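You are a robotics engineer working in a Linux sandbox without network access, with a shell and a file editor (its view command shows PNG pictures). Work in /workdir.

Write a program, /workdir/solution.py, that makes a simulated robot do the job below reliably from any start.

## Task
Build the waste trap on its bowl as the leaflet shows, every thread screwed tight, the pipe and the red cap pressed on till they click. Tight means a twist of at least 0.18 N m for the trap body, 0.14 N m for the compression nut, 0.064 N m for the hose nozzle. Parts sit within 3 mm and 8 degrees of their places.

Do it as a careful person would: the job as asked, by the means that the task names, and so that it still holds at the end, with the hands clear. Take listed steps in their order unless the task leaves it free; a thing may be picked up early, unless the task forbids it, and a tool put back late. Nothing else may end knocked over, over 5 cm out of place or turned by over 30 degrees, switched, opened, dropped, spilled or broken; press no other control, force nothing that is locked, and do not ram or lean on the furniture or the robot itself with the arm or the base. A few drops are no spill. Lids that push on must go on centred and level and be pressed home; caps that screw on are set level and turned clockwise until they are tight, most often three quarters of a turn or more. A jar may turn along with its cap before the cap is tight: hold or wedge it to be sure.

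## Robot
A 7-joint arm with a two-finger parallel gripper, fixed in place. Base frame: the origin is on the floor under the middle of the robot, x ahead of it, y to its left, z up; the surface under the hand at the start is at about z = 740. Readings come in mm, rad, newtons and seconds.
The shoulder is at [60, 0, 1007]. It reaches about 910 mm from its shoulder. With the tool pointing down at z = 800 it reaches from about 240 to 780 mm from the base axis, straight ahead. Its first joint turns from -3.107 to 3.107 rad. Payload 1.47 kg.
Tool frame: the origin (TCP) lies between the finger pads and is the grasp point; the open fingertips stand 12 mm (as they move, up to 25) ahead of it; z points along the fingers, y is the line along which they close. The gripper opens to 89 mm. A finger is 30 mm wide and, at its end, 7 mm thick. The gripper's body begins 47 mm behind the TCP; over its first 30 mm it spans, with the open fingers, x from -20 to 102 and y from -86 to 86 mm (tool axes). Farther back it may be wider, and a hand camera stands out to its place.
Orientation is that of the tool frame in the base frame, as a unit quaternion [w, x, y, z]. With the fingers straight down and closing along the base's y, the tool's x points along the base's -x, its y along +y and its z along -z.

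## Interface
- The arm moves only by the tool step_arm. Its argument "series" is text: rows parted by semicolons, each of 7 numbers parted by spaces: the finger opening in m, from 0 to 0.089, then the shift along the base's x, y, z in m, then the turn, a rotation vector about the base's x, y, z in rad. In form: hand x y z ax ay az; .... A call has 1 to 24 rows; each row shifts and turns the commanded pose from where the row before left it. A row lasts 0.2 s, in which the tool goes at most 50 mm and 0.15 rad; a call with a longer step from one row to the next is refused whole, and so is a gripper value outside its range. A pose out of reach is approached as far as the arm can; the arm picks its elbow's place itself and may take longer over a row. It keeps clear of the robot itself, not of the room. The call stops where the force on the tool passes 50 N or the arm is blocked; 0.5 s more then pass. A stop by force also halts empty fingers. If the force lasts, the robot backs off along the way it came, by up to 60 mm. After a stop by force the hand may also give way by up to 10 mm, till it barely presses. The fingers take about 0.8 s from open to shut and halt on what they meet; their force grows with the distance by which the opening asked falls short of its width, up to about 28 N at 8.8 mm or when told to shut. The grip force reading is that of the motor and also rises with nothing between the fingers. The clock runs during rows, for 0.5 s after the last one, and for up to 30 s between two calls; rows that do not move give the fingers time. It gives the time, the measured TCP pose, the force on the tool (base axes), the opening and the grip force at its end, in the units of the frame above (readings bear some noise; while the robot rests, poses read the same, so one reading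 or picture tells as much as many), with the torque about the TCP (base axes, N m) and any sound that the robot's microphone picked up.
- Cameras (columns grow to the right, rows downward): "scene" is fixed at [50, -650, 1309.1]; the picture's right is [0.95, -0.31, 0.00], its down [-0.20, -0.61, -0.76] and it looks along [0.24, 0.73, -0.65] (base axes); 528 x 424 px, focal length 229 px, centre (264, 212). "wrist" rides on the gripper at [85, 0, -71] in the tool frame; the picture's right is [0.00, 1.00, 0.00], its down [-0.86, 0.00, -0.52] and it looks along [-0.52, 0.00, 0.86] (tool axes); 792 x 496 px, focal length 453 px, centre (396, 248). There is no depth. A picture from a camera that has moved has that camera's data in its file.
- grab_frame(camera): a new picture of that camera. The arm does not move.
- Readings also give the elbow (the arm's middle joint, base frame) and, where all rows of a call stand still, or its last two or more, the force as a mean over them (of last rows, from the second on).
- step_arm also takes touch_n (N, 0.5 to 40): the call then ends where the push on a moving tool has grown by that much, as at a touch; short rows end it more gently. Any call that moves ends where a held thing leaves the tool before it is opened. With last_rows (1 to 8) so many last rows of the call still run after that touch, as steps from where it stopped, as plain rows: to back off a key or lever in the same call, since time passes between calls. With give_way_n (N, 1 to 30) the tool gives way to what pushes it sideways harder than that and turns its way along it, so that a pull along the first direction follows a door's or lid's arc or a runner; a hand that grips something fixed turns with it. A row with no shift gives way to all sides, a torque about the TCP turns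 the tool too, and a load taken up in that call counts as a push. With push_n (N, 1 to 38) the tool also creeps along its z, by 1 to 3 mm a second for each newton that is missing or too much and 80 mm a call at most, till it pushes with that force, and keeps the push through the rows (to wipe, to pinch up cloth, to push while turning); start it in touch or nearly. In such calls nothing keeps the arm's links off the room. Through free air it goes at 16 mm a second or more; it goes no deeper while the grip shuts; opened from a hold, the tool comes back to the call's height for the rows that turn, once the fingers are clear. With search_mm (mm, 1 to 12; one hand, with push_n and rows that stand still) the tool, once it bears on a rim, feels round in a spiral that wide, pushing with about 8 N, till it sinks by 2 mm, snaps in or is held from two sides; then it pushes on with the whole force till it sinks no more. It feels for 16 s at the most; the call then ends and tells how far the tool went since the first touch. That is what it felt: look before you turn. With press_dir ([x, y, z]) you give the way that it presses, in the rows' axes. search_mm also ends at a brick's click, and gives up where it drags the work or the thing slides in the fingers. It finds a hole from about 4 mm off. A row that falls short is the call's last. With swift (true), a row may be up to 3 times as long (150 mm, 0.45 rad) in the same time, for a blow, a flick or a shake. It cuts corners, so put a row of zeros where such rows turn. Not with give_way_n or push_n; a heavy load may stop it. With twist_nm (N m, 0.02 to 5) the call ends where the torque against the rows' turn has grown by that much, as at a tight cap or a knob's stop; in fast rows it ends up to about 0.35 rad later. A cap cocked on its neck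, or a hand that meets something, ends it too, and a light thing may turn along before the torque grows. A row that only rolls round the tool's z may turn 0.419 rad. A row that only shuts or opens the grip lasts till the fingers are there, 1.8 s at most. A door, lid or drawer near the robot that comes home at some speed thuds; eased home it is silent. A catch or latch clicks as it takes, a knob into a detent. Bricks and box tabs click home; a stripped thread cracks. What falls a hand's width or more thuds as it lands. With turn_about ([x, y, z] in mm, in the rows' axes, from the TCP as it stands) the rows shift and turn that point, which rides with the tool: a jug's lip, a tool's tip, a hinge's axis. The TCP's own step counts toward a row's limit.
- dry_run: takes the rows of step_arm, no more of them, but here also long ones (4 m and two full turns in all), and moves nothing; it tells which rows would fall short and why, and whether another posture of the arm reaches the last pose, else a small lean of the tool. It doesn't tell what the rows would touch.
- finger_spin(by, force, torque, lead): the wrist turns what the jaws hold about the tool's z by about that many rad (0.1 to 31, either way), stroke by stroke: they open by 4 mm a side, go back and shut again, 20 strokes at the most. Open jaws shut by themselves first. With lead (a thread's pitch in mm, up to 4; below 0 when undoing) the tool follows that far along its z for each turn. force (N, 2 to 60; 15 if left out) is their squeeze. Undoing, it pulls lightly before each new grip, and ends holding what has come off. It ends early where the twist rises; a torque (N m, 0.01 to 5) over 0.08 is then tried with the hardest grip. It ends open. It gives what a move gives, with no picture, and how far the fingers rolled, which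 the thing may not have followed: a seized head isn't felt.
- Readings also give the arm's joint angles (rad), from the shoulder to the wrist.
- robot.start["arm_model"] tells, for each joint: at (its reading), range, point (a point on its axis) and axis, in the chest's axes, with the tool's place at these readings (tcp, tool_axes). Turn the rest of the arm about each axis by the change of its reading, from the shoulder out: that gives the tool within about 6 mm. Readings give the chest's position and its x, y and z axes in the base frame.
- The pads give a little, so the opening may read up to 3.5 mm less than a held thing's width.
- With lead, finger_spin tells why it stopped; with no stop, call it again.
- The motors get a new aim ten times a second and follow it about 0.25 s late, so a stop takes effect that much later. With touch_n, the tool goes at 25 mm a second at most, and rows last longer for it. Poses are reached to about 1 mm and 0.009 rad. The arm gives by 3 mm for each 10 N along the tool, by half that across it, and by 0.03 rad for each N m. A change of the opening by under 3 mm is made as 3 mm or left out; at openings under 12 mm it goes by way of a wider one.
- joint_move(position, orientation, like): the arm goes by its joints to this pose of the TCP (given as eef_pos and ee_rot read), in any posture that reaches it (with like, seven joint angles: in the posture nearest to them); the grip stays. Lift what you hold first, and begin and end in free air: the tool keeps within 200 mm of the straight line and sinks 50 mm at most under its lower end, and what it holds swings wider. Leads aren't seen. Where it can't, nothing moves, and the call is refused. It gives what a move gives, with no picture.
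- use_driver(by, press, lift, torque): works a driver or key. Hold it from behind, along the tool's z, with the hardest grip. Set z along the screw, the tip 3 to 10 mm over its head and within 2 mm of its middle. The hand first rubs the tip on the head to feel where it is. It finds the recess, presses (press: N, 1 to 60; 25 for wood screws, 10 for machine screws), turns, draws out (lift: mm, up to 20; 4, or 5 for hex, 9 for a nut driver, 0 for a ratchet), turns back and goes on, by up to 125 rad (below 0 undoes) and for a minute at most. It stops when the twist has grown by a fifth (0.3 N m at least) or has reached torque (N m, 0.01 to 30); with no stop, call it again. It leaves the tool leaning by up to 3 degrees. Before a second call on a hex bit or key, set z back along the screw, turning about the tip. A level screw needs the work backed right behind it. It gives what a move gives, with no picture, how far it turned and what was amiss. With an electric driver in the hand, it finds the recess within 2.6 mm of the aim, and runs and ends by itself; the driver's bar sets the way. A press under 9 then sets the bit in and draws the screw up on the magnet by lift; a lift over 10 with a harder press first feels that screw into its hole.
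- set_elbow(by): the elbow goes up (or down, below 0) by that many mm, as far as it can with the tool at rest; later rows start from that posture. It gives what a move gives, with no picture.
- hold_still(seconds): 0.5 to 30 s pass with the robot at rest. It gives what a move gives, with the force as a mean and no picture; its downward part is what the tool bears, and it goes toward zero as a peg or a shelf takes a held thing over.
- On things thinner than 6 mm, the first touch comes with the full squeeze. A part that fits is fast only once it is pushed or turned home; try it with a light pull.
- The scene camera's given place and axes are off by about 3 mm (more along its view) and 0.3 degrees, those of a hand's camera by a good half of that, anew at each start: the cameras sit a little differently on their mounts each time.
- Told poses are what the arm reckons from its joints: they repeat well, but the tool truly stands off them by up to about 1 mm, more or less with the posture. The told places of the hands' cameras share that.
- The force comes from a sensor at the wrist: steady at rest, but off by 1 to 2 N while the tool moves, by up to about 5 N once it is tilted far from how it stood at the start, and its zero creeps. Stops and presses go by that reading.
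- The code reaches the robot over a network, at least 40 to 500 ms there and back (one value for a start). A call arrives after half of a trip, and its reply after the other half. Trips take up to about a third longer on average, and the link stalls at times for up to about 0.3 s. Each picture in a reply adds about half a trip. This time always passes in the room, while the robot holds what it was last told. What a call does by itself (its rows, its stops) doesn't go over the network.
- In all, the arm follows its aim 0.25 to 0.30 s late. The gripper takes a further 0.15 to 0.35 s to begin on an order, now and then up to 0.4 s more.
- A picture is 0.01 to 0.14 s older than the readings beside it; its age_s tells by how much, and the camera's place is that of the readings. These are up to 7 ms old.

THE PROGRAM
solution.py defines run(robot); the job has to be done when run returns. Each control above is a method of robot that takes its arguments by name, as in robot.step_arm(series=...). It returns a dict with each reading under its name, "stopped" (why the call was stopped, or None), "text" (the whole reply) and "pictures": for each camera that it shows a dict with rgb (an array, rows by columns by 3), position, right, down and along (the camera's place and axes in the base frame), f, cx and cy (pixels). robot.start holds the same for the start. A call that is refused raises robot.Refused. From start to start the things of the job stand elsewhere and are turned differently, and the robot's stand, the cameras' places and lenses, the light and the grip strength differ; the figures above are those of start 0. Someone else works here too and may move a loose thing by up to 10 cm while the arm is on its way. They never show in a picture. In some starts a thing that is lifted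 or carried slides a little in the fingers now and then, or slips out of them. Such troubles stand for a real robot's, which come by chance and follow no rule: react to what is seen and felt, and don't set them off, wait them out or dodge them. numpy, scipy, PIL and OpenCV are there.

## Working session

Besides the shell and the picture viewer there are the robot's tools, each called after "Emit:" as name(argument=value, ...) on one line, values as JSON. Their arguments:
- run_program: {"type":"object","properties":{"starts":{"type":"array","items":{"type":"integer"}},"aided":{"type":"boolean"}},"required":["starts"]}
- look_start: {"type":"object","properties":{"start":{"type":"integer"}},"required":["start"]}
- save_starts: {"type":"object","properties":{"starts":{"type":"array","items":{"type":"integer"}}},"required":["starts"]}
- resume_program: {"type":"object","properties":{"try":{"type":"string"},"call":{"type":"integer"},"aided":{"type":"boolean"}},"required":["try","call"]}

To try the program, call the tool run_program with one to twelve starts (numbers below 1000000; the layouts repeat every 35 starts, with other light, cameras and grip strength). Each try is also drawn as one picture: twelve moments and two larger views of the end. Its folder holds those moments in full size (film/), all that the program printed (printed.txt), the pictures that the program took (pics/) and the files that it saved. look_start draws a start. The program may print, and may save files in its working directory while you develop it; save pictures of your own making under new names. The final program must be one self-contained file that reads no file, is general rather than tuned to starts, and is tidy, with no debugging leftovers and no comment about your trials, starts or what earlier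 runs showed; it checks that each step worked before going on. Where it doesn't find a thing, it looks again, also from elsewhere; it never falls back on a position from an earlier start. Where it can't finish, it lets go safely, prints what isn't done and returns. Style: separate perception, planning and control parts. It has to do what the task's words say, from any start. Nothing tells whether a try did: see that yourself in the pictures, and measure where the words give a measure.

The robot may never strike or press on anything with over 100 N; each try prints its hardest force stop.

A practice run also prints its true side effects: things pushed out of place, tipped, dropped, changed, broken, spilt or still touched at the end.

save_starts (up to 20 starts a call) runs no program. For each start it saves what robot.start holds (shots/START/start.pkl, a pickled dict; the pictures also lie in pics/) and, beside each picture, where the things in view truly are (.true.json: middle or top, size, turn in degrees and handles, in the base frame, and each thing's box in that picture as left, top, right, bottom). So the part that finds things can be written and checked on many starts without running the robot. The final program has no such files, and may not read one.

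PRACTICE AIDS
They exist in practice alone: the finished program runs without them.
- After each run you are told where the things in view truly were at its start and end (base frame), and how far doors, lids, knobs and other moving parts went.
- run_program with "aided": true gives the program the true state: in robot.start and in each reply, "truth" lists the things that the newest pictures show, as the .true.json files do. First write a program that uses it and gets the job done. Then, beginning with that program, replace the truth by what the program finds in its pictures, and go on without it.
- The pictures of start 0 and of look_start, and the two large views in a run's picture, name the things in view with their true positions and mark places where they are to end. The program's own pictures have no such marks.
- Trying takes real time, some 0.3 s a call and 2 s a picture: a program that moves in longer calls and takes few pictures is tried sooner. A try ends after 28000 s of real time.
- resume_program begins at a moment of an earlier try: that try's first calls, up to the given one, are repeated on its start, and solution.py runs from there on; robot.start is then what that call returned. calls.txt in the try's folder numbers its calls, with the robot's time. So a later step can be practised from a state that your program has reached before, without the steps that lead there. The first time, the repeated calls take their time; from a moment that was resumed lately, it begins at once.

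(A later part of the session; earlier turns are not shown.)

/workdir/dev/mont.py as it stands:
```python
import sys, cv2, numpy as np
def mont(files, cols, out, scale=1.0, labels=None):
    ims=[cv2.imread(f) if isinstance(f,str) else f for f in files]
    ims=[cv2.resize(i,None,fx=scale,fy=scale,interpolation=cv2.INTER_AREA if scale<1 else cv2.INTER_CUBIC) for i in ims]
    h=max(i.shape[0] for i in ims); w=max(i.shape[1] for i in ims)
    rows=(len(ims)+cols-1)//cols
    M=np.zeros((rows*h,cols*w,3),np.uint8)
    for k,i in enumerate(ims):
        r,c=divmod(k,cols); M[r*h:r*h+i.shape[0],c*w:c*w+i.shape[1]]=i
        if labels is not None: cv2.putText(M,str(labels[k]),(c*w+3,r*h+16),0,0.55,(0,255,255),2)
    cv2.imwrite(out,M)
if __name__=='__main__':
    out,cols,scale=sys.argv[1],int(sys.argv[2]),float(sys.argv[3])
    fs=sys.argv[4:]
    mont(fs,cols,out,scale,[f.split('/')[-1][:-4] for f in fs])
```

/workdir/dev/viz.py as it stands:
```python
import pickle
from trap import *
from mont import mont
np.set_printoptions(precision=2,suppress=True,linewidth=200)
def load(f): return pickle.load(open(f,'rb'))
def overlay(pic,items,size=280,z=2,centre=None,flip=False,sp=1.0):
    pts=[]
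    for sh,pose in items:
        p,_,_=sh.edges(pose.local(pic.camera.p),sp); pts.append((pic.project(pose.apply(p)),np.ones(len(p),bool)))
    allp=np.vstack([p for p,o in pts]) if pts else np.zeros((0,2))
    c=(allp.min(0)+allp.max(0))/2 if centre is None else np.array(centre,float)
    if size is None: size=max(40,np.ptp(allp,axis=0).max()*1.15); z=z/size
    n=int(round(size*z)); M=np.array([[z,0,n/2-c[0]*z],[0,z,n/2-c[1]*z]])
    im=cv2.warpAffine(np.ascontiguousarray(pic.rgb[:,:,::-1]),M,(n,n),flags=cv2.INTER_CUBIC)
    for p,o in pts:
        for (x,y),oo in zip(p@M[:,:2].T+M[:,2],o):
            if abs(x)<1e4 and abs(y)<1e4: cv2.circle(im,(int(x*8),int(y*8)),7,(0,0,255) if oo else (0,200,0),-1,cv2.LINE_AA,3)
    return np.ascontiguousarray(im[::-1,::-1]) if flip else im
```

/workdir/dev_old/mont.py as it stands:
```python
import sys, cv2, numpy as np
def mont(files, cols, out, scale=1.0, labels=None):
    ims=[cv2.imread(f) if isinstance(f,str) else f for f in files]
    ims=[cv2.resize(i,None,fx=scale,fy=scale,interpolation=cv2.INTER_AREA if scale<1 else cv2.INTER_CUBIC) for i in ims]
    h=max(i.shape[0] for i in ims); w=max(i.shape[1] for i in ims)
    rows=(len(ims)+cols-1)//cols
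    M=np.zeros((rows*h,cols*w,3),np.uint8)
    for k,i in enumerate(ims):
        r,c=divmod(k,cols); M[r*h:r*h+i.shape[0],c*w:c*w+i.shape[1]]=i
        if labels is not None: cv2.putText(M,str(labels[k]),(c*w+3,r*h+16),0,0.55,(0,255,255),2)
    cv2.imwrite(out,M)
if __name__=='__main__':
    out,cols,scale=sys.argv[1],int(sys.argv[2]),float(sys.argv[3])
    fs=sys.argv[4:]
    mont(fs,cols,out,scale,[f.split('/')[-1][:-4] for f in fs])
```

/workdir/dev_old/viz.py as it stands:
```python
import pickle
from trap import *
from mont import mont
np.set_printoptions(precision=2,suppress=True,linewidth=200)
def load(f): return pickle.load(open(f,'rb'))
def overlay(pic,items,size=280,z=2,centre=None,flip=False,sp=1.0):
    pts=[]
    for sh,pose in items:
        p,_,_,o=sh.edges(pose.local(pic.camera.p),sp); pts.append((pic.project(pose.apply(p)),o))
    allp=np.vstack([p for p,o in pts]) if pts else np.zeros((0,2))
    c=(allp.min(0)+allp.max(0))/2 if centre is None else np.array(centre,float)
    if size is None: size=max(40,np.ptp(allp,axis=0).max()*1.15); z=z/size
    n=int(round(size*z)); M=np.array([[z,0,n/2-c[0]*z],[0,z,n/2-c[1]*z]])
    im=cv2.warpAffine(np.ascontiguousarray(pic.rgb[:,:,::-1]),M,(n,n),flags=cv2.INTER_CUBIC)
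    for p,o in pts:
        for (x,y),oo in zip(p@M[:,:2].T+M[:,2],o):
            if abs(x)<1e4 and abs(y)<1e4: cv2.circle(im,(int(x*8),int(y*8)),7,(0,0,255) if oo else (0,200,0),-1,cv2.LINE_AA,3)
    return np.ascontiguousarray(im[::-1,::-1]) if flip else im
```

```bash
cd /workdir && cat dev/src/60_job.py; cat dev/wrap.py; cat dev/build.py dev/smoke.py dev/v.sh
```

```text
# ======================================================================================
# The job
# ======================================================================================

class Scout:
    """Takes the camera to things, and keeps the world up to date with what it shows."""

    def __init__(self, hand):
        self.hand, self.arm, self.planner, self.world = hand, hand.arm, hand.planner, hand.world
        self.surveys = 0

    def survey(self):
        """Looks the whole table over."""
        world, pictures, tools = self.world, [], self.planner.sweep(self.surveys % 2)
        self.surveys += 1
        self.arm.set_opening(89)
        for tool, q, reached in zip(tools, *self.planner.chain.solve(tools)):
            if reached:
                if pictures or world.stand is None:
                    self.arm.go_by_joints(tool, q)
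                else:
                    self.hand.travel(tool, q)
                pictures.append(self.hand.picture())
        if not world.read_layout(pictures, self.arm.width):
            raise Setback("the bowl's stand is not to be seen")
        world.read_parts(pictures, [part for part in PARTS if part not in world.built])

    def look_at(self, target, distance, but=None):
        """Two pictures of a point, from well apart."""
        pictures = []
        for tool, q in self.planner.views(target, distance, but):
            self.hand.travel(tool, q)
            pictures.append(self.hand.picture())
        return pictures

    def find_stand(self):
        """Finds the stand after it has been moved."""
        for distance in (400, 480):
            if self.world.read_stand(self.look_at(self.world.stand.p + 40 * UP, distance)):
                return
        raise Setback("the bowl's stand is not to be seen")

    def locate(self, part):
        """Finds a loose part from close by: where it was, else round there, else anywhere on the table."""
        world, distance = self.world, 250
        self.arm.set_opening(89)
        for _ in range(6):
            if part not in world.loose:
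                self.survey()
                continue
            target = world.loose[part].apply(part.shape.middle)
            pictures = self.look_at(target, distance, part)
            if world.stand_has_moved(pictures):
                self.find_stand()
            world.read_parts(pictures, world.moved_parts(pictures, part))
            sighting = search(part, pictures, world)
            if sighting:
                world.loose[part] = sighting.pose
                if distance == 250 and flat_distance(sighting.pose.apply(part.shape.middle), target) < 60:
                    return sighting.pose
            elif distance > 250:
                del world.loose[part]
            distance = 250 if sighting or distance > 250 else 430
        raise Setback(f'the {part.name} is not to be seen')

    def confirm(self, part):
        """Looks at a part once more from the standoff."""
        pose = self.world.recheck(part, self.hand.picture())
        if pose is None:
            raise Setback(f'the {part.name} is no longer where it was')
        return pose

    def measure_hold(self, picture):
        grasp = self.hand.grasp
        grasp.hold = read_hold(grasp.part, grasp.hold, self.arm.pose, picture)

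    def inspect(self, part, pose):
        """Where a part that has been put on the trap truly is, in the stand's frame, or None if it isn't there."""
        self.arm.set_opening(89)
        for _ in range(2):
            pictures = self.look_at(self.world.seat(part).apply(part.shape.middle), 210)
            if self.world.track_stand(pictures, [(part.shape, self.world.stand @ pose)]):
                return self.world.read_built(part, pose, pictures)
            self.find_stand()
        return None


class Job:
    """Builds the trap, part by part."""

    TRIES = 8       # for each part

    def __init__(self, robot):
        self.arm, self.world = Arm(robot), World()
        self.planner = Planner(Chain(robot.start), self.world)
        self.hand = Hand(self.arm, self.planner)
        self.scout = Scout(self.hand)

    def run(self):
        for part in PARTS:
            if not self.fit(part):
                break
        self.stand_clear()
        left = [part.name for part in PARTS if part not in self.world.built]
        print('Not done: ' + ', '.join(left) + '.' if left else 'The trap is built.')

    def fit(self, part):
        for _ in range(self.TRIES):
            try:
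                self.fetch(part)
                self.finish(part, self.set_on())
                return True
            except Setback as setback:
                print(f'{part.name}: {setback}')
                self.recover()
        return False

    def recover(self):
        """Sets down what the hand still holds."""
        hand = self.hand
        try:
            if hand.grasp:
                part = hand.grasp.part
                rest = self.planner.resting_place(hand.grasp, [0, np.pi / 2, -np.pi / 2], self.planner.spots(part))
                self.put_down(rest)
        except Setback as setback:
            print(setback)

    def stand_clear(self):
        self.arm.shift(60 * UP)

    # ---- from the table

    def fetch(self, part):
        """Takes a part in a grasp that suits the trap, after turning it or bringing it nearer if need be."""
        for _ in range(4):
            transfer = self.planner.transfer(part, self.scout.locate(part))
            if transfer is None:
                raise Setback('there is no way to grip it')
            self.pick(transfer.grasp)
            if transfer.rest is None:
                return
            self.put_down(transfer.rest)
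        raise Setback('it does not come to lie as it should')

    def pick(self, grasp):
        part, hand = grasp.part, self.hand
        self.arm.set_opening(grasp.opening)
        hand.travel(grasp.tool(self.world.loose[part]).backed(STANDOFF))
        hand.close_on(grasp, self.planner.above_floor(grasp, self.scout.confirm(part)))
        hand.lift()
        self.scout.measure_hold(hand.picture())

    def put_down(self, rest):
        hand = self.hand
        hand.travel(hand.grasp.tool(rest).shifted(40 * UP))
        self.scout.measure_hold(hand.picture())
        hand.set_down(rest)

    # ---- onto the trap

    def hover(self):
        """Holds the part over its seat, and measures both. Gives the pose in which it is to meet the trap."""
        hand, world, grasp = self.hand, self.world, self.hand.grasp
        part = grasp.part
        for _ in range(4):
            pose = self.planner.over_seat(grasp)
            if pose is None:
                raise Setback('the trap is out of reach in this grasp')
            hand.travel(grasp.tool(pose).shifted((part.mouth + HOVER) * UP))
            picture, planned = hand.picture(), world.stand
            self.scout.measure_hold(picture)
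            if not world.track_stand([picture], [(part.shape, self.arm.pose @ grasp.hold)]):
                self.scout.find_stand()
            elif flat_distance(world.stand.p, planned.p) < 12:
                return world.stand @ planned.inverse() @ pose
        raise Setback('the trap could not be measured')

    def set_on(self):
        """Puts the held part on the trap, as far as this grasp takes it. Gives its pose in the stand's frame."""
        arm, hand, grasp = self.arm, self.hand, self.hand.grasp
        part, seat = grasp.part, self.hover()
        entry = seat.shifted(part.mouth * UP)
        if part.ring:
            toward = unit((grasp.tool(entry).p - entry.p) * [1, 1, 0])
            hand.touch_down(grasp.tool(entry.turned(turn(deg(4) * np.cross(toward, UP)), entry.p)), 1.5, 6)
        elif part.thread:
            hand.touch_down(grasp.tool(entry), 3, 5)
        else:
            hand.touch_down(grasp.tool(entry), 3, 4)
            hand.press(17 if part is INLET else 4, grasp.tool(seat).p[2] + (15 if part is INLET else 0))
        if not part.ring:
            hand.check_hold()
        return self.world.stand.inverse() @ arm.pose @ grasp.hold

    def regrasp(self, part, pose):
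        """Takes a part that stands on the trap from straight above. Its pose is in the stand's frame."""
        arm, hand, pose = self.arm, self.hand, self.world.stand @ pose
        radius, height = part.grip
        tool = self.planner.from_above(part, 2 * radius + Hand.REGRIP, pose, height)
        if tool is None:
            raise Setback('the trap is out of reach')
        grasp = Grasp(part, tool.inverse() @ pose, 2 * radius, 2 * radius + Hand.REGRIP)
        arm.set_opening(grasp.opening)
        hand.travel(tool.backed(STANDOFF))
        hand.close_on(grasp, self.sight_on_trap(part, pose))

    def sight_on_trap(self, part, pose):
        """Measures a part on the trap anew from where the hand is."""
        picture, before = self.hand.picture(), self.world.stand
        if not self.world.track_stand([picture], [(part.shape, pose)]):
            raise Setback('the trap has been moved')
        return refine(part.shape, self.world.stand @ before.inverse() @ pose, [picture], SEATED, (7, 5, 3, 2, 1.5))[0]

    def thumb(self, part, pose, height, force, till_click=False):
        """Presses on a part from above with the fingertips, which meet it at a height over its foot."""
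        arm, hand, pose = self.arm, self.hand, self.world.stand @ pose
        tool = self.planner.from_above(part, part.thumb, pose, height)
        if tool is None:
            raise Setback('the trap is out of reach')
        arm.set_opening(part.thumb)
        hand.travel(tool.backed(30))
        seen = self.sight_on_trap(part, pose)
        tool = tool.shifted((seen.p - pose.p) * [1, 1, 0])
        hand.touch_down(tool.shifted(10 * part.ring * UP), 2, 14)
        hand.press(force, tool.p[2] - 45, till_click)
        hand.withdraw(30)

    def finish(self, part, pose):
        """Takes a part that has been set on the trap home, and checks the result."""
        arm, hand, world, clicks = self.arm, self.hand, self.world, self.arm.clicks
        home = world.stand.inverse() @ world.seat(part)
        askew = wrap(pose.yaw - home.yaw) * part.keyed
        if part.thread and angle_between(arm.pose.axis, -UP) > deg(6) or part is INLET and abs(askew) > deg(2):
            hand.let_go()
            self.regrasp(part, pose)
        if part.thread:
            hand.press(3, arm.pose.p[2] - 4)
            twist = hand.screw()
            hand.let_go()
            if twist < 0.75 * part.twist:
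                raise Setback('it did not come tight')
        elif part is INLET:
            pose = world.stand.inverse() @ arm.pose @ hand.grasp.hold
            hand.turn_by(wrap(pose.yaw - home.yaw), 0.1, (world.stand @ pose).p, 0)
            hand.let_go()
            self.thumb(part, Pose(pose.p, home.R), PIPE.height, 46, till_click=True)
        else:
            hand.let_go()
            self.thumb(part, home, part.shape.height, 46 if part is PLUG else 4, till_click=part is PLUG)
        if part in (INLET, PLUG) and arm.clicks == clicks:
            print('no click')
        seen = self.scout.inspect(part, home)
        if seen is None or np.linalg.norm(seen.p - home.p) > 2.5 or seen.tilt > deg(6):
            raise Setback('it does not sit as it should')
        world.built[part] = Pose(home.p, yawed(seen.yaw) if part.keyed else home.R)


def run(robot):
    Job(robot).run()
"""dev wrapper: logging, picture saving, checkpoints"""
import sys, os, pickle, time, functools, traceback, importlib.util
os.environ.setdefault('OMP_NUM_THREADS','1'); os.environ.setdefault('OPENBLAS_NUM_THREADS','1')
import numpy as np, cv2
cv2.setNumThreads(1)
import trap
from trap import *
np.set_printoptions(precision=1,suppress=True,linewidth=200)
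LOG=open('log.txt' if 'start' in os.getcwd() else os.devnull,'a'); S=dict(n=0,pic=0,t=0,depth=0,truth={},fresh={})
TN={'red cap':'blanking cap'}
def say(*a): print(*a,file=LOG,flush=True)
def fmt(x):
    if isinstance(x,Pose):
        if x.p.ndim>1: return f'poses{len(x)}'
        return f'<{x.p} t{np.degrees(x.tilt):.1f} y{np.degrees(x.yaw):.1f}>'
    if isinstance(x,Part): return x.name
    if isinstance(x,Grasp): return f'G(w{x.width:.0f}/{x.opening:.0f} {fmt(x.hold)})'
    if isinstance(x,Transfer): return f'T({fmt(x.grasp)} rest {fmt(x.rest)})'
    if isinstance(x,Picture): return f'pic{x.k}'
    if isinstance(x,Sighting): return f'S({fmt(x.pose)} o{x.outline:.2f} s{x.sharpness:.2f} m{x.merit:.2f})'
    if isinstance(x,(list,tuple)): return '['+' '.join(fmt(y) for y in x[:4])+(' ..' if len(x)>4 else '')+']'
    if isinstance(x,(float,np.floating)): return f'{x:.3g}'
    if isinstance(x,(np.ndarray,int,str,bool,np.bool_,type(None))): return str(x)
    return ''
def tr(name):
    t=S['truth'].get(TN.get(name,name))
    return f"true@{S['pic']-S['fresh'][t['name']]}:{t['centre']} t{t['tilt']} y{t['yaw']} z{t['foot_top_z']}" if t else ''
def traced(owner,name,before=False):
    f=getattr(owner,name)
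    @functools.wraps(f)
    def g(*a,**k):
        args=' '.join(fmt(x) for x in a).strip(); pad='  '*S['depth']; c=time.process_time()
        if before: say(f"== {pad}{name}({args}) #{S['n']} t={S['t']:.0f}")
        S['depth']+=1
        try: r=f(*a,**k)
        except Setback as e: say(f'== {pad}{name} SETBACK {e}'); raise
        finally: S['depth']-=1
        part=next((x for x in a if isinstance(x,Part)),None); extra=tr(part.name) if part and name in TRUE else ''
        P=r.pose if isinstance(r,Sighting) else r
        if extra and isinstance(P,Pose) and name in('search','recheck'): extra=f'mid{P.apply(part.shape.middle)} '+extra
        if name=='track_stand' or name=='read_stand': extra=fmt(a[0].stand)+tr('trap bowl stand')
        c=time.process_time()-c
        if not before or r is not None: say(f"== {pad}{name}{'' if before else '('+args+')'} -> {fmt(r)} {extra}"+(f' cpu{c:.0f}' if c>3 and not before else ''))
        return r
    setattr(owner,name,g)
TRUE=('search','recheck','read_built','read_hold','sight_on_trap')
SKIP=('t','eef_pos','ee_rot','force','mean force','wrist_torque','grip_width','finger_force','joint angles','elbow','chest position','chest axes',"joints allow a turn about the tool's z of")
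def install():
    call=Arm.call
    def logged(self,control,**k):
        r=call(self,control,**k); S['n']+=1; S['t']=r.get('t',S['t'])
        for t in r.get('truth') or []: S['truth'][t['name']]=t; S['fresh'][t['name']]=S['pic']+(control=='grab_frame')
        if control!='grab_frame':
            extra=[l[:70] for l in r['text'].split('\n') if l.split(':')[0] not in SKIP]
            rows=k.get('series',''); opt={a:b for a,b in k.items() if a not in('series','position','orientation','like')}
            say(f"#{S['n']} {control[:5]}{rows.count(';')+1 if rows else ''} {opt or ''} p={self.pose.p} tl={np.degrees(angle_between(self.pose.axis,-UP)):.1f} j7={self.q[6]:.2f} F={self.force} T={r['wrist_torque']} w={self.width}/{self.opening:.0f} ff={r['finger_force']}",extra or '')
        if 'heard' in r['text']: say('== HEARD',[l for l in r['text'].split('\n') if 'heard' in l],f"#{S['n']}")
        return r
    Arm.call=logged
    init=Picture.__init__
    def pic(self,frame,lens,tool,opening,*a):
        init(self,frame,lens,tool,opening,*a); S['pic']+=1; self.k=S['pic']
        pickle.dump(dict({a:b for a,b in frame.items() if a!='rgb'},png=cv2.imencode('.jpg',frame['rgb'],[1,97,cv2.IMWRITE_JPEG_SAMPLING_FACTOR,cv2.IMWRITE_JPEG_SAMPLING_FACTOR_444])[1],tool=(tool.p,tool.R),w=opening,n=S['n'],
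            truth=dict(S['truth']),fresh=dict(S['fresh']),state=state(S['job'])),open(f'p{self.k:03d}.pk','wb'))
    Picture.__init__=pic
    for o,names,before in BEFORE:
        for n in names.split():
            if hasattr(o,n): traced(o,n,before)
    fit=Job.fit
    def fit2(self,part):
        if part in self.world.built: return True
        if S.get('stop')==part.name: return False
        pickle.dump((S['n'],S['pic'],state(self)),open(f"ck{PARTS.index(part)}.pk",'wb')); say(f"== ======== {part.name} call {S['n']} cpu {time.process_time():.0f}")
        return fit(self,part)
    Job.fit=fit2
    rec=Job.recover
    def rec2(self,*a):
        S['setbacks']=S.get('setbacks',0)+1
        if S['setbacks']>S['most']: raise Abort
        return rec(self,*a)
    Job.recover=rec2
    sv=Scout.survey
    def sv2(self):
        if self.surveys>=S['surveys']: raise Abort
        return sv(self)
    Scout.survey=sv2
class Abort(Exception): pass
BEFORE=[(Job,'pick put_down hover set_on regrasp thumb finish recover',True),(Scout,'survey locate find_stand inspect',True),(Hand,'screw',True),
        (Hand,'close_on set_down press touch_down tighten',False),(Job,'sight_on_trap',False),(Planner,'transfer free_roll',False),(World,'read_layout read_stand track_stand recheck read_built',False),(trap,'search read_hold',False)]
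def state(job):
    w=job.world; nm={id(v):k for k,v in vars(trap).items() if isinstance(v,Shape)}; P=lambda p: None if p is None else (p.p,p.R); g=job.hand.grasp
    return dict(mount=P(w.lens.mount),cast=w.lens.cast,offsets=list(w.lens.offsets),outline=w.outline,boards=[(nm[id(a)],P(b)) for a,b in w.boards],leaflet=[P(b) for a,b in w.leaflet],stand=P(w.stand),
        built={p.name:P(v) for p,v in w.built.items()},loose={p.name:P(v) for p,v in w.loose.items()},grasp=g and (g.part.name,P(g.hold),g.width,g.opening))
def restore(w,d):
    by={p.name:p for p in PARTS}; P=lambda p: None if p is None else Pose(*p)
    w.lens.mount,w.lens.cast,w.lens.offsets,w.outline=P(d['mount']),d['cast'],list(d['offsets']),d['outline']
    w.boards=[(getattr(trap,n),P(p)) for n,p in d['boards']]; w.leaflet=[(LEAFLET,P(p)) for p in d['leaflet']]; w.stand=P(d['stand'])
    w.built={by[n]:P(p) for n,p in d['built'].items()}; w.loose={by[n]:P(p) for n,p in d['loose'].items()}
    return d['grasp'] and Grasp(by[d['grasp'][0]],P(d['grasp'][1]),*d['grasp'][2:])
def go(robot,resume=None,stop=None,most=1,surveys=2,main=None):
    install(); S.update(stop=stop,most=most,surveys=surveys)
    if 'arm_model' not in robot.start or 'eef_pos' not in robot.start:
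        base=pickle.load(open('/workdir/shots/8/start.pkl','rb'))
        if 'eef_pos' not in robot.start: robot.start=dict(robot.hold_still(seconds=0.5))
        robot.start={**robot.start,'arm_model':base['arm_model']}
    job=S['job']=Job(robot)
    if resume:
        S['n'],S['pic'],d=pickle.load(open(resume,'rb')); job.hand.grasp=restore(job.world,d)
    try: main(job) if main else job.run()
    except Abort: say('== ABORT'); print('ABORT')
    except Exception: say('== CRASH',traceback.format_exc()); print('CRASH')
    say(f"== END t={S['t']:.0f} cpu={time.process_time():.0f}")
import glob,sys
src=''.join(open(f).read() for f in sorted(glob.glob('/workdir/dev/src/*.py')))
open('/workdir/dev/trap.py','w').write(src)
if len(sys.argv)>1: open('/workdir/solution.py','w').write(src)
"""runs solution.py against a stub that replays nothing: only catches start-up errors"""
import os,sys,pickle,runpy,shutil,traceback
os.makedirs('/tmp/smoke_start8',exist_ok=True); os.chdir('/tmp/smoke_start8')
for f in os.listdir('.'): os.remove(f)
class Done(BaseException): pass
class R:
    class Refused(Exception): pass
    start=pickle.load(open('/workdir/shots/8/start.pkl','rb')); n=0
    def __getattr__(self,name):
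        def f(**k):
            R.n+=1
            if R.n>4: raise Done
            return dict(R.start,stopped=None,text='')
        return f
try: runpy.run_path('/workdir/solution.py')['run'](R())
except Done: print('smoke ok')
if os.path.exists('log.txt'): print(open('log.txt').read()[-600:])
#!/bin/bash
# v.sh run_start from-pattern to-pattern [all]
f=/workdir/runs/${1%_*}_start${1#*_}/log.txt
awk -v a="$2" -v b="$3" '!on&&$0~a{on=1;print;next} on{print; if($0~b) exit}' $f | { [ -n "$4" ] && cat || grep '^=='; } | sed -E "s/; the commanded pose (is now the measured one|now lies on.*)//; s/the force on the tool changed by as much as was ask[a-z]*/touch/; s/^== +/= /; s/ +/ /g; s/\[ /[/g; s/compression //g; s/T=\[[^]]*\] //; s/\{'touch_n': ([0-9.]*)\}/tn\1/; s/stopped in row/row/" | cut -c1-${W:-200}
```

```bash
cd /workdir && sed -n 258,292p dev/src/40_plan.py; cat dev/pk.py; ls runs | tail -30; df -h /workdir /tmp | head
```

```text
        cost += (0.2 * (yaws != 0) + 0.05 * np.abs(yaws)) * part.keyed
        return poses[cost.argmin()] if np.isfinite(cost.min()) else None

    def from_above(self, part, opening, pose, height):
        """The best tool pose straight over a part on the trap, with the fingertips at a height over its foot, or None."""
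        tools = Pose(np.tile(pose.p + (height + fingertip(opening)) * UP, (24, 1)), yawed(deg(np.arange(0, 360, 15))) @ DOWN)
        own = [(Shape(*part.shape.pieces[1:]), pose)] if part.keyed else []
        room = np.minimum(self.hand_room(tools, opening, part, own)[1], 12)
        cost = self.reach(tools.backed(STANDOFF), [tools])[1] + 0.05 * (room.max() - room)
        return tools[cost.argmin()] if np.isfinite(cost.min()) else None

    def above_floor(self, grasp, pose):
        """A part's pose, raised as far as the fingers need to stay off the table."""
        below = self.hand_room(Pose.stack([grasp.tool(pose)]), grasp.opening, grasp.part)[0][0]
        return pose if grasp.part.ring else pose.shifted(max(1.2 - below, 0) * UP)

    def free_roll(self, tool, q, grasp, limit):
        """The range of the last joint over which the hand can turn without touching anything."""
        rolls = np.linspace(-limit, limit, 59)
        tools = Pose(np.tile(tool.p - grasp.part.thread * UP, (len(rolls), 1)), yawed(q[6] - rolls) @ tool.R)
        palms = tools.apply(PALM.cloud(14))
        barred = rolls[clearance(palms, self.world.obstacles(grasp.part)) < 12]
        return max([-limit, *barred[barred < q[6]] + 0.1]), min([limit, *barred[barred > q[6]] - 0.1])

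    def spots(self, part):
        """Level places within easy reach, the roomiest first."""
        world = self.world
        radii, angles = (a.ravel() for a in np.meshgrid(np.arange(380, 641, 20), deg(np.arange(-70, 131, 2))))
        points = self.chain.shoulder * [1, 1, 0] + radii[:, None] * heading(angles)
        points[:, 2] = world.floor(points)
        level = np.minimum(inside_by(world.outline, points) - 25, world.from_slab_edges(points))
        room = clearance(points[:, None] + np.outer([10, 40, 80], UP), world.obstacles(part), 200.0)
        need = np.minimum(part.shape.radius + 15, 45)
        merit = np.minimum(room, 120) + np.minimum(level, part.shape.radius + 30) - 0.25 * np.abs(radii - 510)
        merit = np.where((level > need - 10) & (room > need), merit - 0.03 * flat_distance(points, world.stand.p), -np.inf)
import pickle,cv2,numpy as np,sys,glob
sys.path.insert(0,'/workdir/dev')
from mont import mont
def path(run,k): a,b=run.split('_'); return f'/workdir/runs/{a}_start{b}/p{k:03d}.pk'
def raw(run,k): return pickle.load(open(path(run,k),'rb'))
def img(run,k): return cv2.imdecode(raw(run,k)['png'],1)
def picture(run,k,world=None):
    import trap,wrap as dev
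    d=raw(run,k); w=world or trap.World()
    g=None if world else dev.restore(w,d['state'])
    d['rgb']=cv2.imdecode(d['png'],1); p=trap.Picture(d,w.lens,trap.Pose(*d['tool']),d['w']); p.rgb=d['rgb']; p.truth=d['truth']; p.grasp=g
    return p,w
if __name__=='__main__':
    crop=None; args=sys.argv[3:]
    if args[0].startswith('c'): crop=list(map(int,args[0][1:].split(','))); args=args[1:]
    ims=[img(a.split(':')[0],int(a.split(':')[1]))[:,:,::-1] for a in args]
    if crop: ims=[i[crop[1]:crop[3],crop[0]:crop[2]] for i in ims]
    mont([np.ascontiguousarray(i) for i in ims],int(sys.argv[1]),'/workdir/out/m.png',float(sys.argv[2]),args)
026_start14
026_start8
027_start8
028_start12
028_start14
028_start8
029_start1
029_start16
029_start18
029_start19
029_start2
029_start23
029_start27
029_start28
029_start29
029_start3
029_start5
029_start6
030_start1
030_start16
030_start18
030_start19
030_start2
030_start23
030_start27
030_start28
030_start29
030_start3
030_start5
030_start6
Filesystem      Size  Used Avail Use% Mounted on
/dev/vda        252G  4.5G   77G   6% /
/dev/vda        252G  4.5G   77G   6% /
```

```bash
cd /workdir && cat /tmp/t4.py; echo ------; cat /tmp/t5.py; ls start0 start0/pics; ls shots/0 shots/0/pics
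```

```text
import sys; sys.path.insert(0,'/workdir/dev')
from data import *
for s in [int(a) for a in sys.argv[1:]]:
    w,ch=world_of(s); pl=Planner(ch,w); o=f'{s:2d}'
    for part in PARTS:
        t0=time.process_time(); o+=f' |{part.name[-4:]}'
        if part not in w.loose: o+=' unseen'
        else:
          if not pl.views(w.loose[part].apply(part.shape.middle),250,part): o+=' NOVIEW'
          for k in range(4):
            pose=w.loose[part]; t=pl.transfer(part,pose)
            if t is None: o+=f' FAIL(t{np.degrees(pose.tilt):.0f})'; break
            a=t.grasp.tool(pose); end=t.rest if t.rest is not None else pl.over_seat(t.grasp); b=t.grasp.tool(end)
            tl=lambda T: np.degrees(angle_between(T.axis,-UP))*np.sign(T.R[2,0]+1e-3)
            if t.rest is not None or abs(tl(a))>5 and not part.ring: o+=f" {np.degrees(pose.tilt):.0f}>{np.degrees(end.tilt):.0f}({tl(a):.0f},{tl(b):.0f},w{t.grasp.width:.0f}+{t.grasp.opening-t.grasp.width:.0f})"
            if t.rest is None: break
            w.loose[part]=t.rest
        w.loose.pop(part,None); w.built[part]=part.seat
        if time.process_time()-t0>4: o+=f' {time.process_time()-t0:.0f}s'
    print(o,flush=True)
------
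import sys; sys.path.insert(0,'/workdir/dev')
import pk,pickle,trap
from trap import *
np.set_printoptions(precision=2,suppress=True,linewidth=200)
def chain(run):
    import glob
    s=run.split('_')[1]
    return Chain(pickle.load(open(f'/workdir/shots/{s}/start.pkl','rb')))
for run,k,hold,rest in (('030_2',22,None,([256.6,444.9,751.6],90,-10)),('030_3',28,None,([217.4,492.3,754.3],90,-9.8)),('030_19',23,None,([449.3,-364.5,754.1],90,-170.1))):
    p,w=pk.picture(run,k); c=chain(run); pl=Planner(c,w); g=p.grasp
    if run=='030_2': print(c.low,c.high)
    q0=c.solve(Pose.stack([p.tool]))[0][0]
    r=pl.resting_place(g,[0,np.pi/2,-np.pi/2],np.array([rest[0][:2]+[740.]]))
    t=g.tool(r).shifted(40*UP); q=c.solve(Pose.stack([t]))[0][0]
    print(run,r.p,'from',q0,'\n to',q, np.degrees(angle_between(t.axis,-UP)), 'stand in by',inside_by(w.outline,w.stand.p))
    for v in pl.route(q0,q,0,g) or []: print('  ',v)
    print(w.outline.round().tolist())
start0:
pics

start0/pics:
000_scene.json
000_scene.png
000_wrist.json
000_wrist.png
shots/0:
pics
start.pkl

shots/0/pics:
000_scene.json
000_scene.png
000_scene.true.json
000_wrist.json
000_wrist.png
000_wrist.true.json
```

View /workdir/start0/pics/000_scene.png

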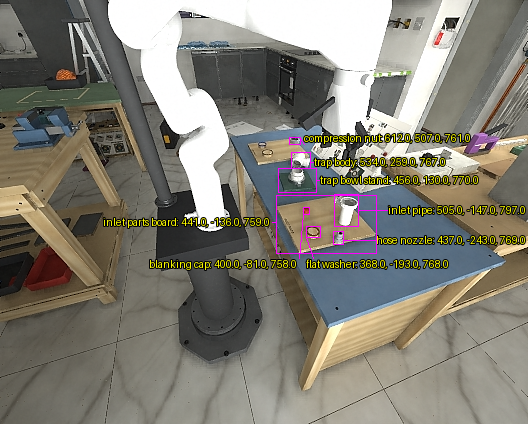

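```bash
cd /workdir && W=170 dev/v.sh 028_12 '======== inlet' 'END' | cut -c1-170 | head -70; cat dev/data.py | head -50
```

```text
= ======== inlet pipe call 280 cpu 55
= locate(inlet pipe) #280 t=474
= search(inlet pipe [pic42 pic43]) -> S(<[613.8 219.3 753.7] t2.9 y139.2> o0.97 s0.50 m1.16) mid[593.3 236.9 797.4] true@0:[594.0, 237.0, 797.0] t3 y-41.0 z[749.0, 844.0]
= locate -> <[613.8 219.3 753.7] t2.9 y139.2> 
= transfer(inlet pipe <[613.8 219.3 753.7] t2.9 y139.2>) -> T(G(w55/69 <[0. 0. 96.1] t180.0 y-117.6>) rest None) 
= pick(G(w55/69 <[0. 0. 96.1] t180.0 y-117.6>)) #286 t=482
= recheck(inlet pipe pic44) -> <[613.8 219.3 754.1] t2.7 y139.1> mid[593.5 236.9 797.8] true@0:[594.0, 237.0, 797.0] t3 y-41.0 z[749.0, 844.0]
= close_on(G(w55/69 <[0. 0. 96.1] t180.0 y-117.6>) <[613.8 219.3 754.1] t2.7 y139.1>) -> None 
= read_hold(inlet pipe <[0.1 0. 96.8] t179.8 y-117.5> <[609.2 223.7 890.1] t177.5 y21.7> pic45) -> <[0.5 0. 97. ] t179.8 y-117.4> true@0:[593.0, 239.0, 836.0] t3 y-41.0 z
= set_on() #299 t=504
= hover() #299 t=504
= read_hold(inlet pipe <[0.5 0. 97. ] t179.8 y-117.4> <[253.9 419.5 987.8] t179.7 y142.6> pic46) -> <[1.2 -0.2 97.2] t179.8 y-117.5> true@0:[249.0, 395.0, 935.0] t0 y80.0
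= track_stand([pic46] [[<[252.9 419.6 890.6] t0.1 y-100.0>]]) -> True <[253.1 419.6 740.8] t0.0 y170.0>true@0:[254.0, 420.0, 770.0] t0 y170.0 z[740.0, 801.0]
= hover -> <[253.1 419.6 830.8] t0.0 y-100.0> 
= touch_down(<[254. 419.4 965. ] t179.8 y142.5> 3 4) -> -3.65 
= press(17 943) -> 0.14 
= set_on -> <[-0.2 -0.7 102.9] t0.1 y90.0> 
= finish(inlet pipe <[-0.2 -0.7 102.9] t0.1 y90.0>) #317 t=527
= regrasp(inlet pipe <[-0.2 -0.7 102.9] t0.1 y90.0>) #320 t=531
= track_stand([pic47] [[<[253.4 420.2 843.7] t0.1 y-100.0>]]) -> True <[253.6 419.6 740.6] t0.0 y170.2>true@0:[254.0, 420.0, 770.0] t0 y170.0 z[740.0, 801.0]
= sight_on_trap(inlet pipe <[253.4 420.2 843.7] t0.1 y-100.0>) -> <[253.6 420.2 842.9] t0.5 y-101.1> true@0:[248.0, 394.0, 876.0] t2 y78.0 z[829.0, 923.0]
= close_on(G(w55/64 <[0. 0. 97.3] t179.9 y160.0>) <[253.6 420.2 842.9] t0.5 y-101.1>) -> None 
= thumb(inlet pipe <[0.1 -0.6 102.3] t0.0 y180.0> 90 46) #331 t=552
= track_stand([pic48] [[<[253.6 420.2 842.9] t0.0 y-9.8>]]) -> True <[253.4 419.4 740.4] t0.0 y170.2>true@0:[254.0, 420.0, 770.0] t0 y170.0 z[740.0, 801.0]
= sight_on_trap(inlet pipe <[253.6 420.2 842.9] t0.0 y-9.8>) -> <[253.8 419.8 842.2] t0.3 y-8.8> true@0:[279.0, 415.0, 876.0] t2 y169.0 z[829.0, 922.0]
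= touch_down(<[253.8 419.8 956.8] t180.0 y60.0> 2 14) -> -11.8 
= HEARD ['heard: snap'] #344
= press(46 912 True) -> 12.8 
= inspect(inlet pipe <[0. 0. 90.] t0.0 y180.0>) #347 t=577
= track_stand([pic49 pic50] [[<[253.4 419.4 830.4] t0.0 y-9.8>]]) -> True <[253.2 419.4 739.6] t0.0 y169.9>true@0:[254.0, 420.0, 770.0] t0 y170.0 z[740.0, 801.0]
= read_built(inlet pipe <[0. 0. 90.] t0.0 y180.0> [pic49 pic50]) -> <[-0.4 -0.2 90.2] t0.2 y178.7> true@0:[278.0, 415.0, 875.0] t0 y169.0 z[830.0, 920.0]
= inspect -> <[-0.4 -0.2 90.2] t0.2 y178.7> 
= ======== hose nozzle call 354 cpu 62
= locate(hose nozzle) #354 t=586
= search(hose nozzle [pic51 pic52]) -> S(<[526.5 183.8 752.7] t0.0 y9.0> o0.95 s0.48 m1.40) mid[526.5 183.8 769.7] true@0:[527.0, 184.0, 769.0] t0 y75.0 z[752.0, 786.0]
= locate -> <[526.5 183.8 752.7] t0.0 y9.0> 
= transfer(hose nozzle <[526.5 183.8 752.7] t0.0 y9.0>) -> T(G(w29/43 <[0. 0. 27.] t180.0 y12.5>) rest None) 
= pick(G(w29/43 <[0. 0. 27.] t180.0 y12.5>)) #364 t=600
= recheck(hose nozzle pic53) -> <[527.2 184. 753. ] t0.0 y9.0> mid[527.2 184. 770. ] true@0:[527.0, 184.0, 769.0] t0 y75.0 z[752.0, 786.0]
= close_on(G(w29/43 <[0. 0. 27.] t180.0 y12.5>) <[527.2 184. 753. ] t0.0 y9.0>) -> None 
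= read_hold(hose nozzle <[-0.6 0.6 27.6] t179.8 y12.5> <[527. 184.2 820. ] t179.8 y21.6> pic54) -> <[-0.3 -0. 28.4] t179.2 y14.5> true@0:[527.0, 184.0, 808.0] t0 y75.0 z[
= set_on() #375 t=618
= hover() #375 t=618
= read_hold(hose nozzle <[-0.3 -0. 28.4] t179.2 y14.5> <[318. 406.4 951.3] t179.3 y3.0> pic55) -> <[0. 0.2 28. ] t179.4 y14.7> true@0:[317.0, 407.0, 940.0] t1 y56.0 z[922
= track_stand([pic55] [[<[317.7 406.5 923.3] t0.2 y-11.7>]]) -> True <[253.3 419.6 740.1] t0.0 y169.7>true@0:[254.0, 420.0, 770.0] t0 y170.0 z[740.0, 801.0]
= hover -> <[318. 406.4 891.1] t0.0 y-11.5> 
= touch_down(<[318.3 406.4 930.1] t179.4 y3.2> 3 5) -> -3.21 
= set_on -> <[-66.3 1.5 158.8] t0.1 y178.6> 
= finish(hose nozzle <[-66.3 1.5 158.8] t0.1 y178.6>) #382 t=631
= press(3 923) -> 4.16 
= screw() #385 t=634
= free_roll(<[318.7 406.3 926.7] t179.4 y3.1> [1. 0.1 0. 2.1 0. 1. 0.9] G(w29/43 <[0. 0.2 28. ] t179.4 y14.7>) 2.9) -> [-2.9 2.9] 
= tighten([318.5 406.4 898.7] 0.12) -> 0.11 
= screw -> 0.11 
= inspect(hose nozzle <[-66. 1.4 151. ] t0.0 y-1.3>) #421 t=700
= track_stand([pic56 pic57] [[<[318. 406.4 891.1] t0.0 y168.5>]]) -> True <[253.4 419.5 740.3] t0.0 y170.0>true@0:[254.0, 420.0, 770.0] t0 y170.0 z[740.0, 801.0]
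= read_built(hose nozzle <[-66. 1.4 151. ] t0.0 y-1.3> [pic56 pic57]) -> <[-66.3 1.4 150.9] t0.8 y-1.3> true@0:[318.0, 407.0, 908.0] t0 y55.0 z[891.0, 925.0]
= inspect -> <[-66.3 1.4 150.9] t0.8 y-1.3> 
= ======== red cap call 428 cpu 66
= locate(red cap) #428 t=710
= search(red cap [pic58 pic59]) -> S(<[495.9 308.5 752.4] t0.0 y-23.9> o0.96 s0.67 m1.23) mid[495.9 308.5 758.9] true@0:[497.0, 309.0, 758.0] t0 y-144.0 z[752.0, 765.0]
= locate -> <[495.9 308.5 752.4] t0.0 y-23.9> 
= transfer(red cap <[495.9 308.5 752.4] t0.0 y-23.9>) -> T(G(w24/38 <[6. -0. 26.5] t180.0 y29.2>) rest None) 
= pick(G(w24/38 <[6. -0. 26.5] t180.0 y29.2>)) #437 t=724
= recheck(red cap pic60) -> <[496.2 308.6 752.6] t0.0 y-23.9> mid[496.2 308.6 759.1] true@0:[497.0, 309.0, 758.0] t0 y-144.0 z[752.0, 765.0]
= close_on(G(w24/38 <[6. -0. 26.5] t180.0 y29.2>) <[496.2 308.6 752.6] t0.0 y-23.9>) -> None 
= read_hold(red cap <[6.4 0.3 27. ] t179.6 y29.1> <[490.1 308.4 819.7] t179.7 y5.2> pic61) -> <[8. 0.3 26.3] t178.6 y29.1> true@0:[497.0, 309.0, 799.0] t0 y-144.0 z[792.0
= set_on() #448 t=741
= hover() #448 t=741
= read_hold(red cap <[8. 0.3 26.3] t178.6 y29.1> <[314.4 400.4 974.6] t178.9 y62.9> pic62) -> <[6.1 0.2 28.2] t179.6 y29.2> true@0:[317.0, 406.0, 953.0] t1 y-86.0 z[947.0
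import sys; sys.path.insert(0,'/workdir/dev')
from viz import *
def data(s):
    D=load(f'/workdir/data/{s}.pk')
    for d in D.values(): d['rgb']=cv2.imdecode(d['png'],1)
    return D
def alltruth(D,upto=None):
    names={}
    for k,d in D.items():
        for t in d['truth'] or []: names[t['name']]=t
        if k==upto: break
    return names
def tpose(t): return Pose([*t['centre'][:2],740],yawed(deg(t['yaw'])))
def pics(D,keys,lens): 
    out=[]
    for k in keys:
        if k in D: d=D[k]; p=Picture(d,lens,Pose(d['p'],d['R']),d['w']); p.rgb=d['rgb']; out.append(p)
    return out
import glob,time
ALL=sorted(int(f.split('/')[-1][:-3]) for f in glob.glob('/workdir/data/*.pk'))
SURVEY=[f's{i}' for i in range(7)]
TN={'red cap':'blanking cap'}
def terr(part,pose,T):
    t=T.get(TN.get(part.name,part.name))
    if pose is None: return 'NONE'
    if t is None: return 'notruth'
    c=pose.apply(part.shape.middle); tl=np.degrees(pose.tilt)
    return f"{np.linalg.norm(c-t['centre']):.1f}/{tl-t['tilt']:.0f}"
def layout(D):
    lens=Lens(); P=pics(D,SURVEY,lens); lens.balance(P)
    G=Ground(P,TABLE+SLAB,[360,200],850); B=find_boards(P,G); S=find_stand(P,G)
    G0=Ground(P,TABLE,[360,200],850); out=find_table(G0,B+[(PLATE,S)]); L=find_leaflet(P,G0,out)
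    return lens,P,B,S,out,L
import os
def prepared(s):
    D=data(s); f=f'/workdir/data/{s}.lay'
    if not os.path.exists(f):
        lens,P,B,S,out,L=layout(D); C=pics(D,['b0','b1','b2','b3'],lens); lens.mount,_=calibrate(BOWL,tpose(alltruth(D)['trap bowl stand']),C); pickle.dump((lens,S,out,L),open(f,'wb'))
    lens,S,out,L=load(f); return D,lens,[(LEAFLET,L),(BOWL,S),(LUG,S)],out
def two(D,lens,part):
    n=TN.get(part.name,part.name); T=alltruth(D,n); c=np.array(T[n]['centre']); P=pics(D,SURVEY,lens)
    far=min((p for p in P if p.shows(p.project(c)+np.array([[0,0],[25,25],[-25,-25],[25,-25],[-25,25]])).all()),key=lambda p:abs(flat_distance(p.camera.p,c)-230),default=P[3])
    return pics(D,[n],lens)+[far],T
NOM=Pose([85,0,-71],Rotation.from_matrix(np.array([[0,1,0],[-0.8562,0,-0.5167],[-0.5167,0,0.8562]]).T).as_matrix())
def pics(D,keys,lens): 
    out=[]
    for k in keys:
        if k in D:
            d=D[k]; told=Pose(d['position'],Rotation.from_matrix(np.column_stack([d['right'],d['down'],d['along']])).as_matrix())
            p=Picture(d,lens,told@NOM.inverse(),d['w']); p.rgb=d['rgb']; out.append(p)
```

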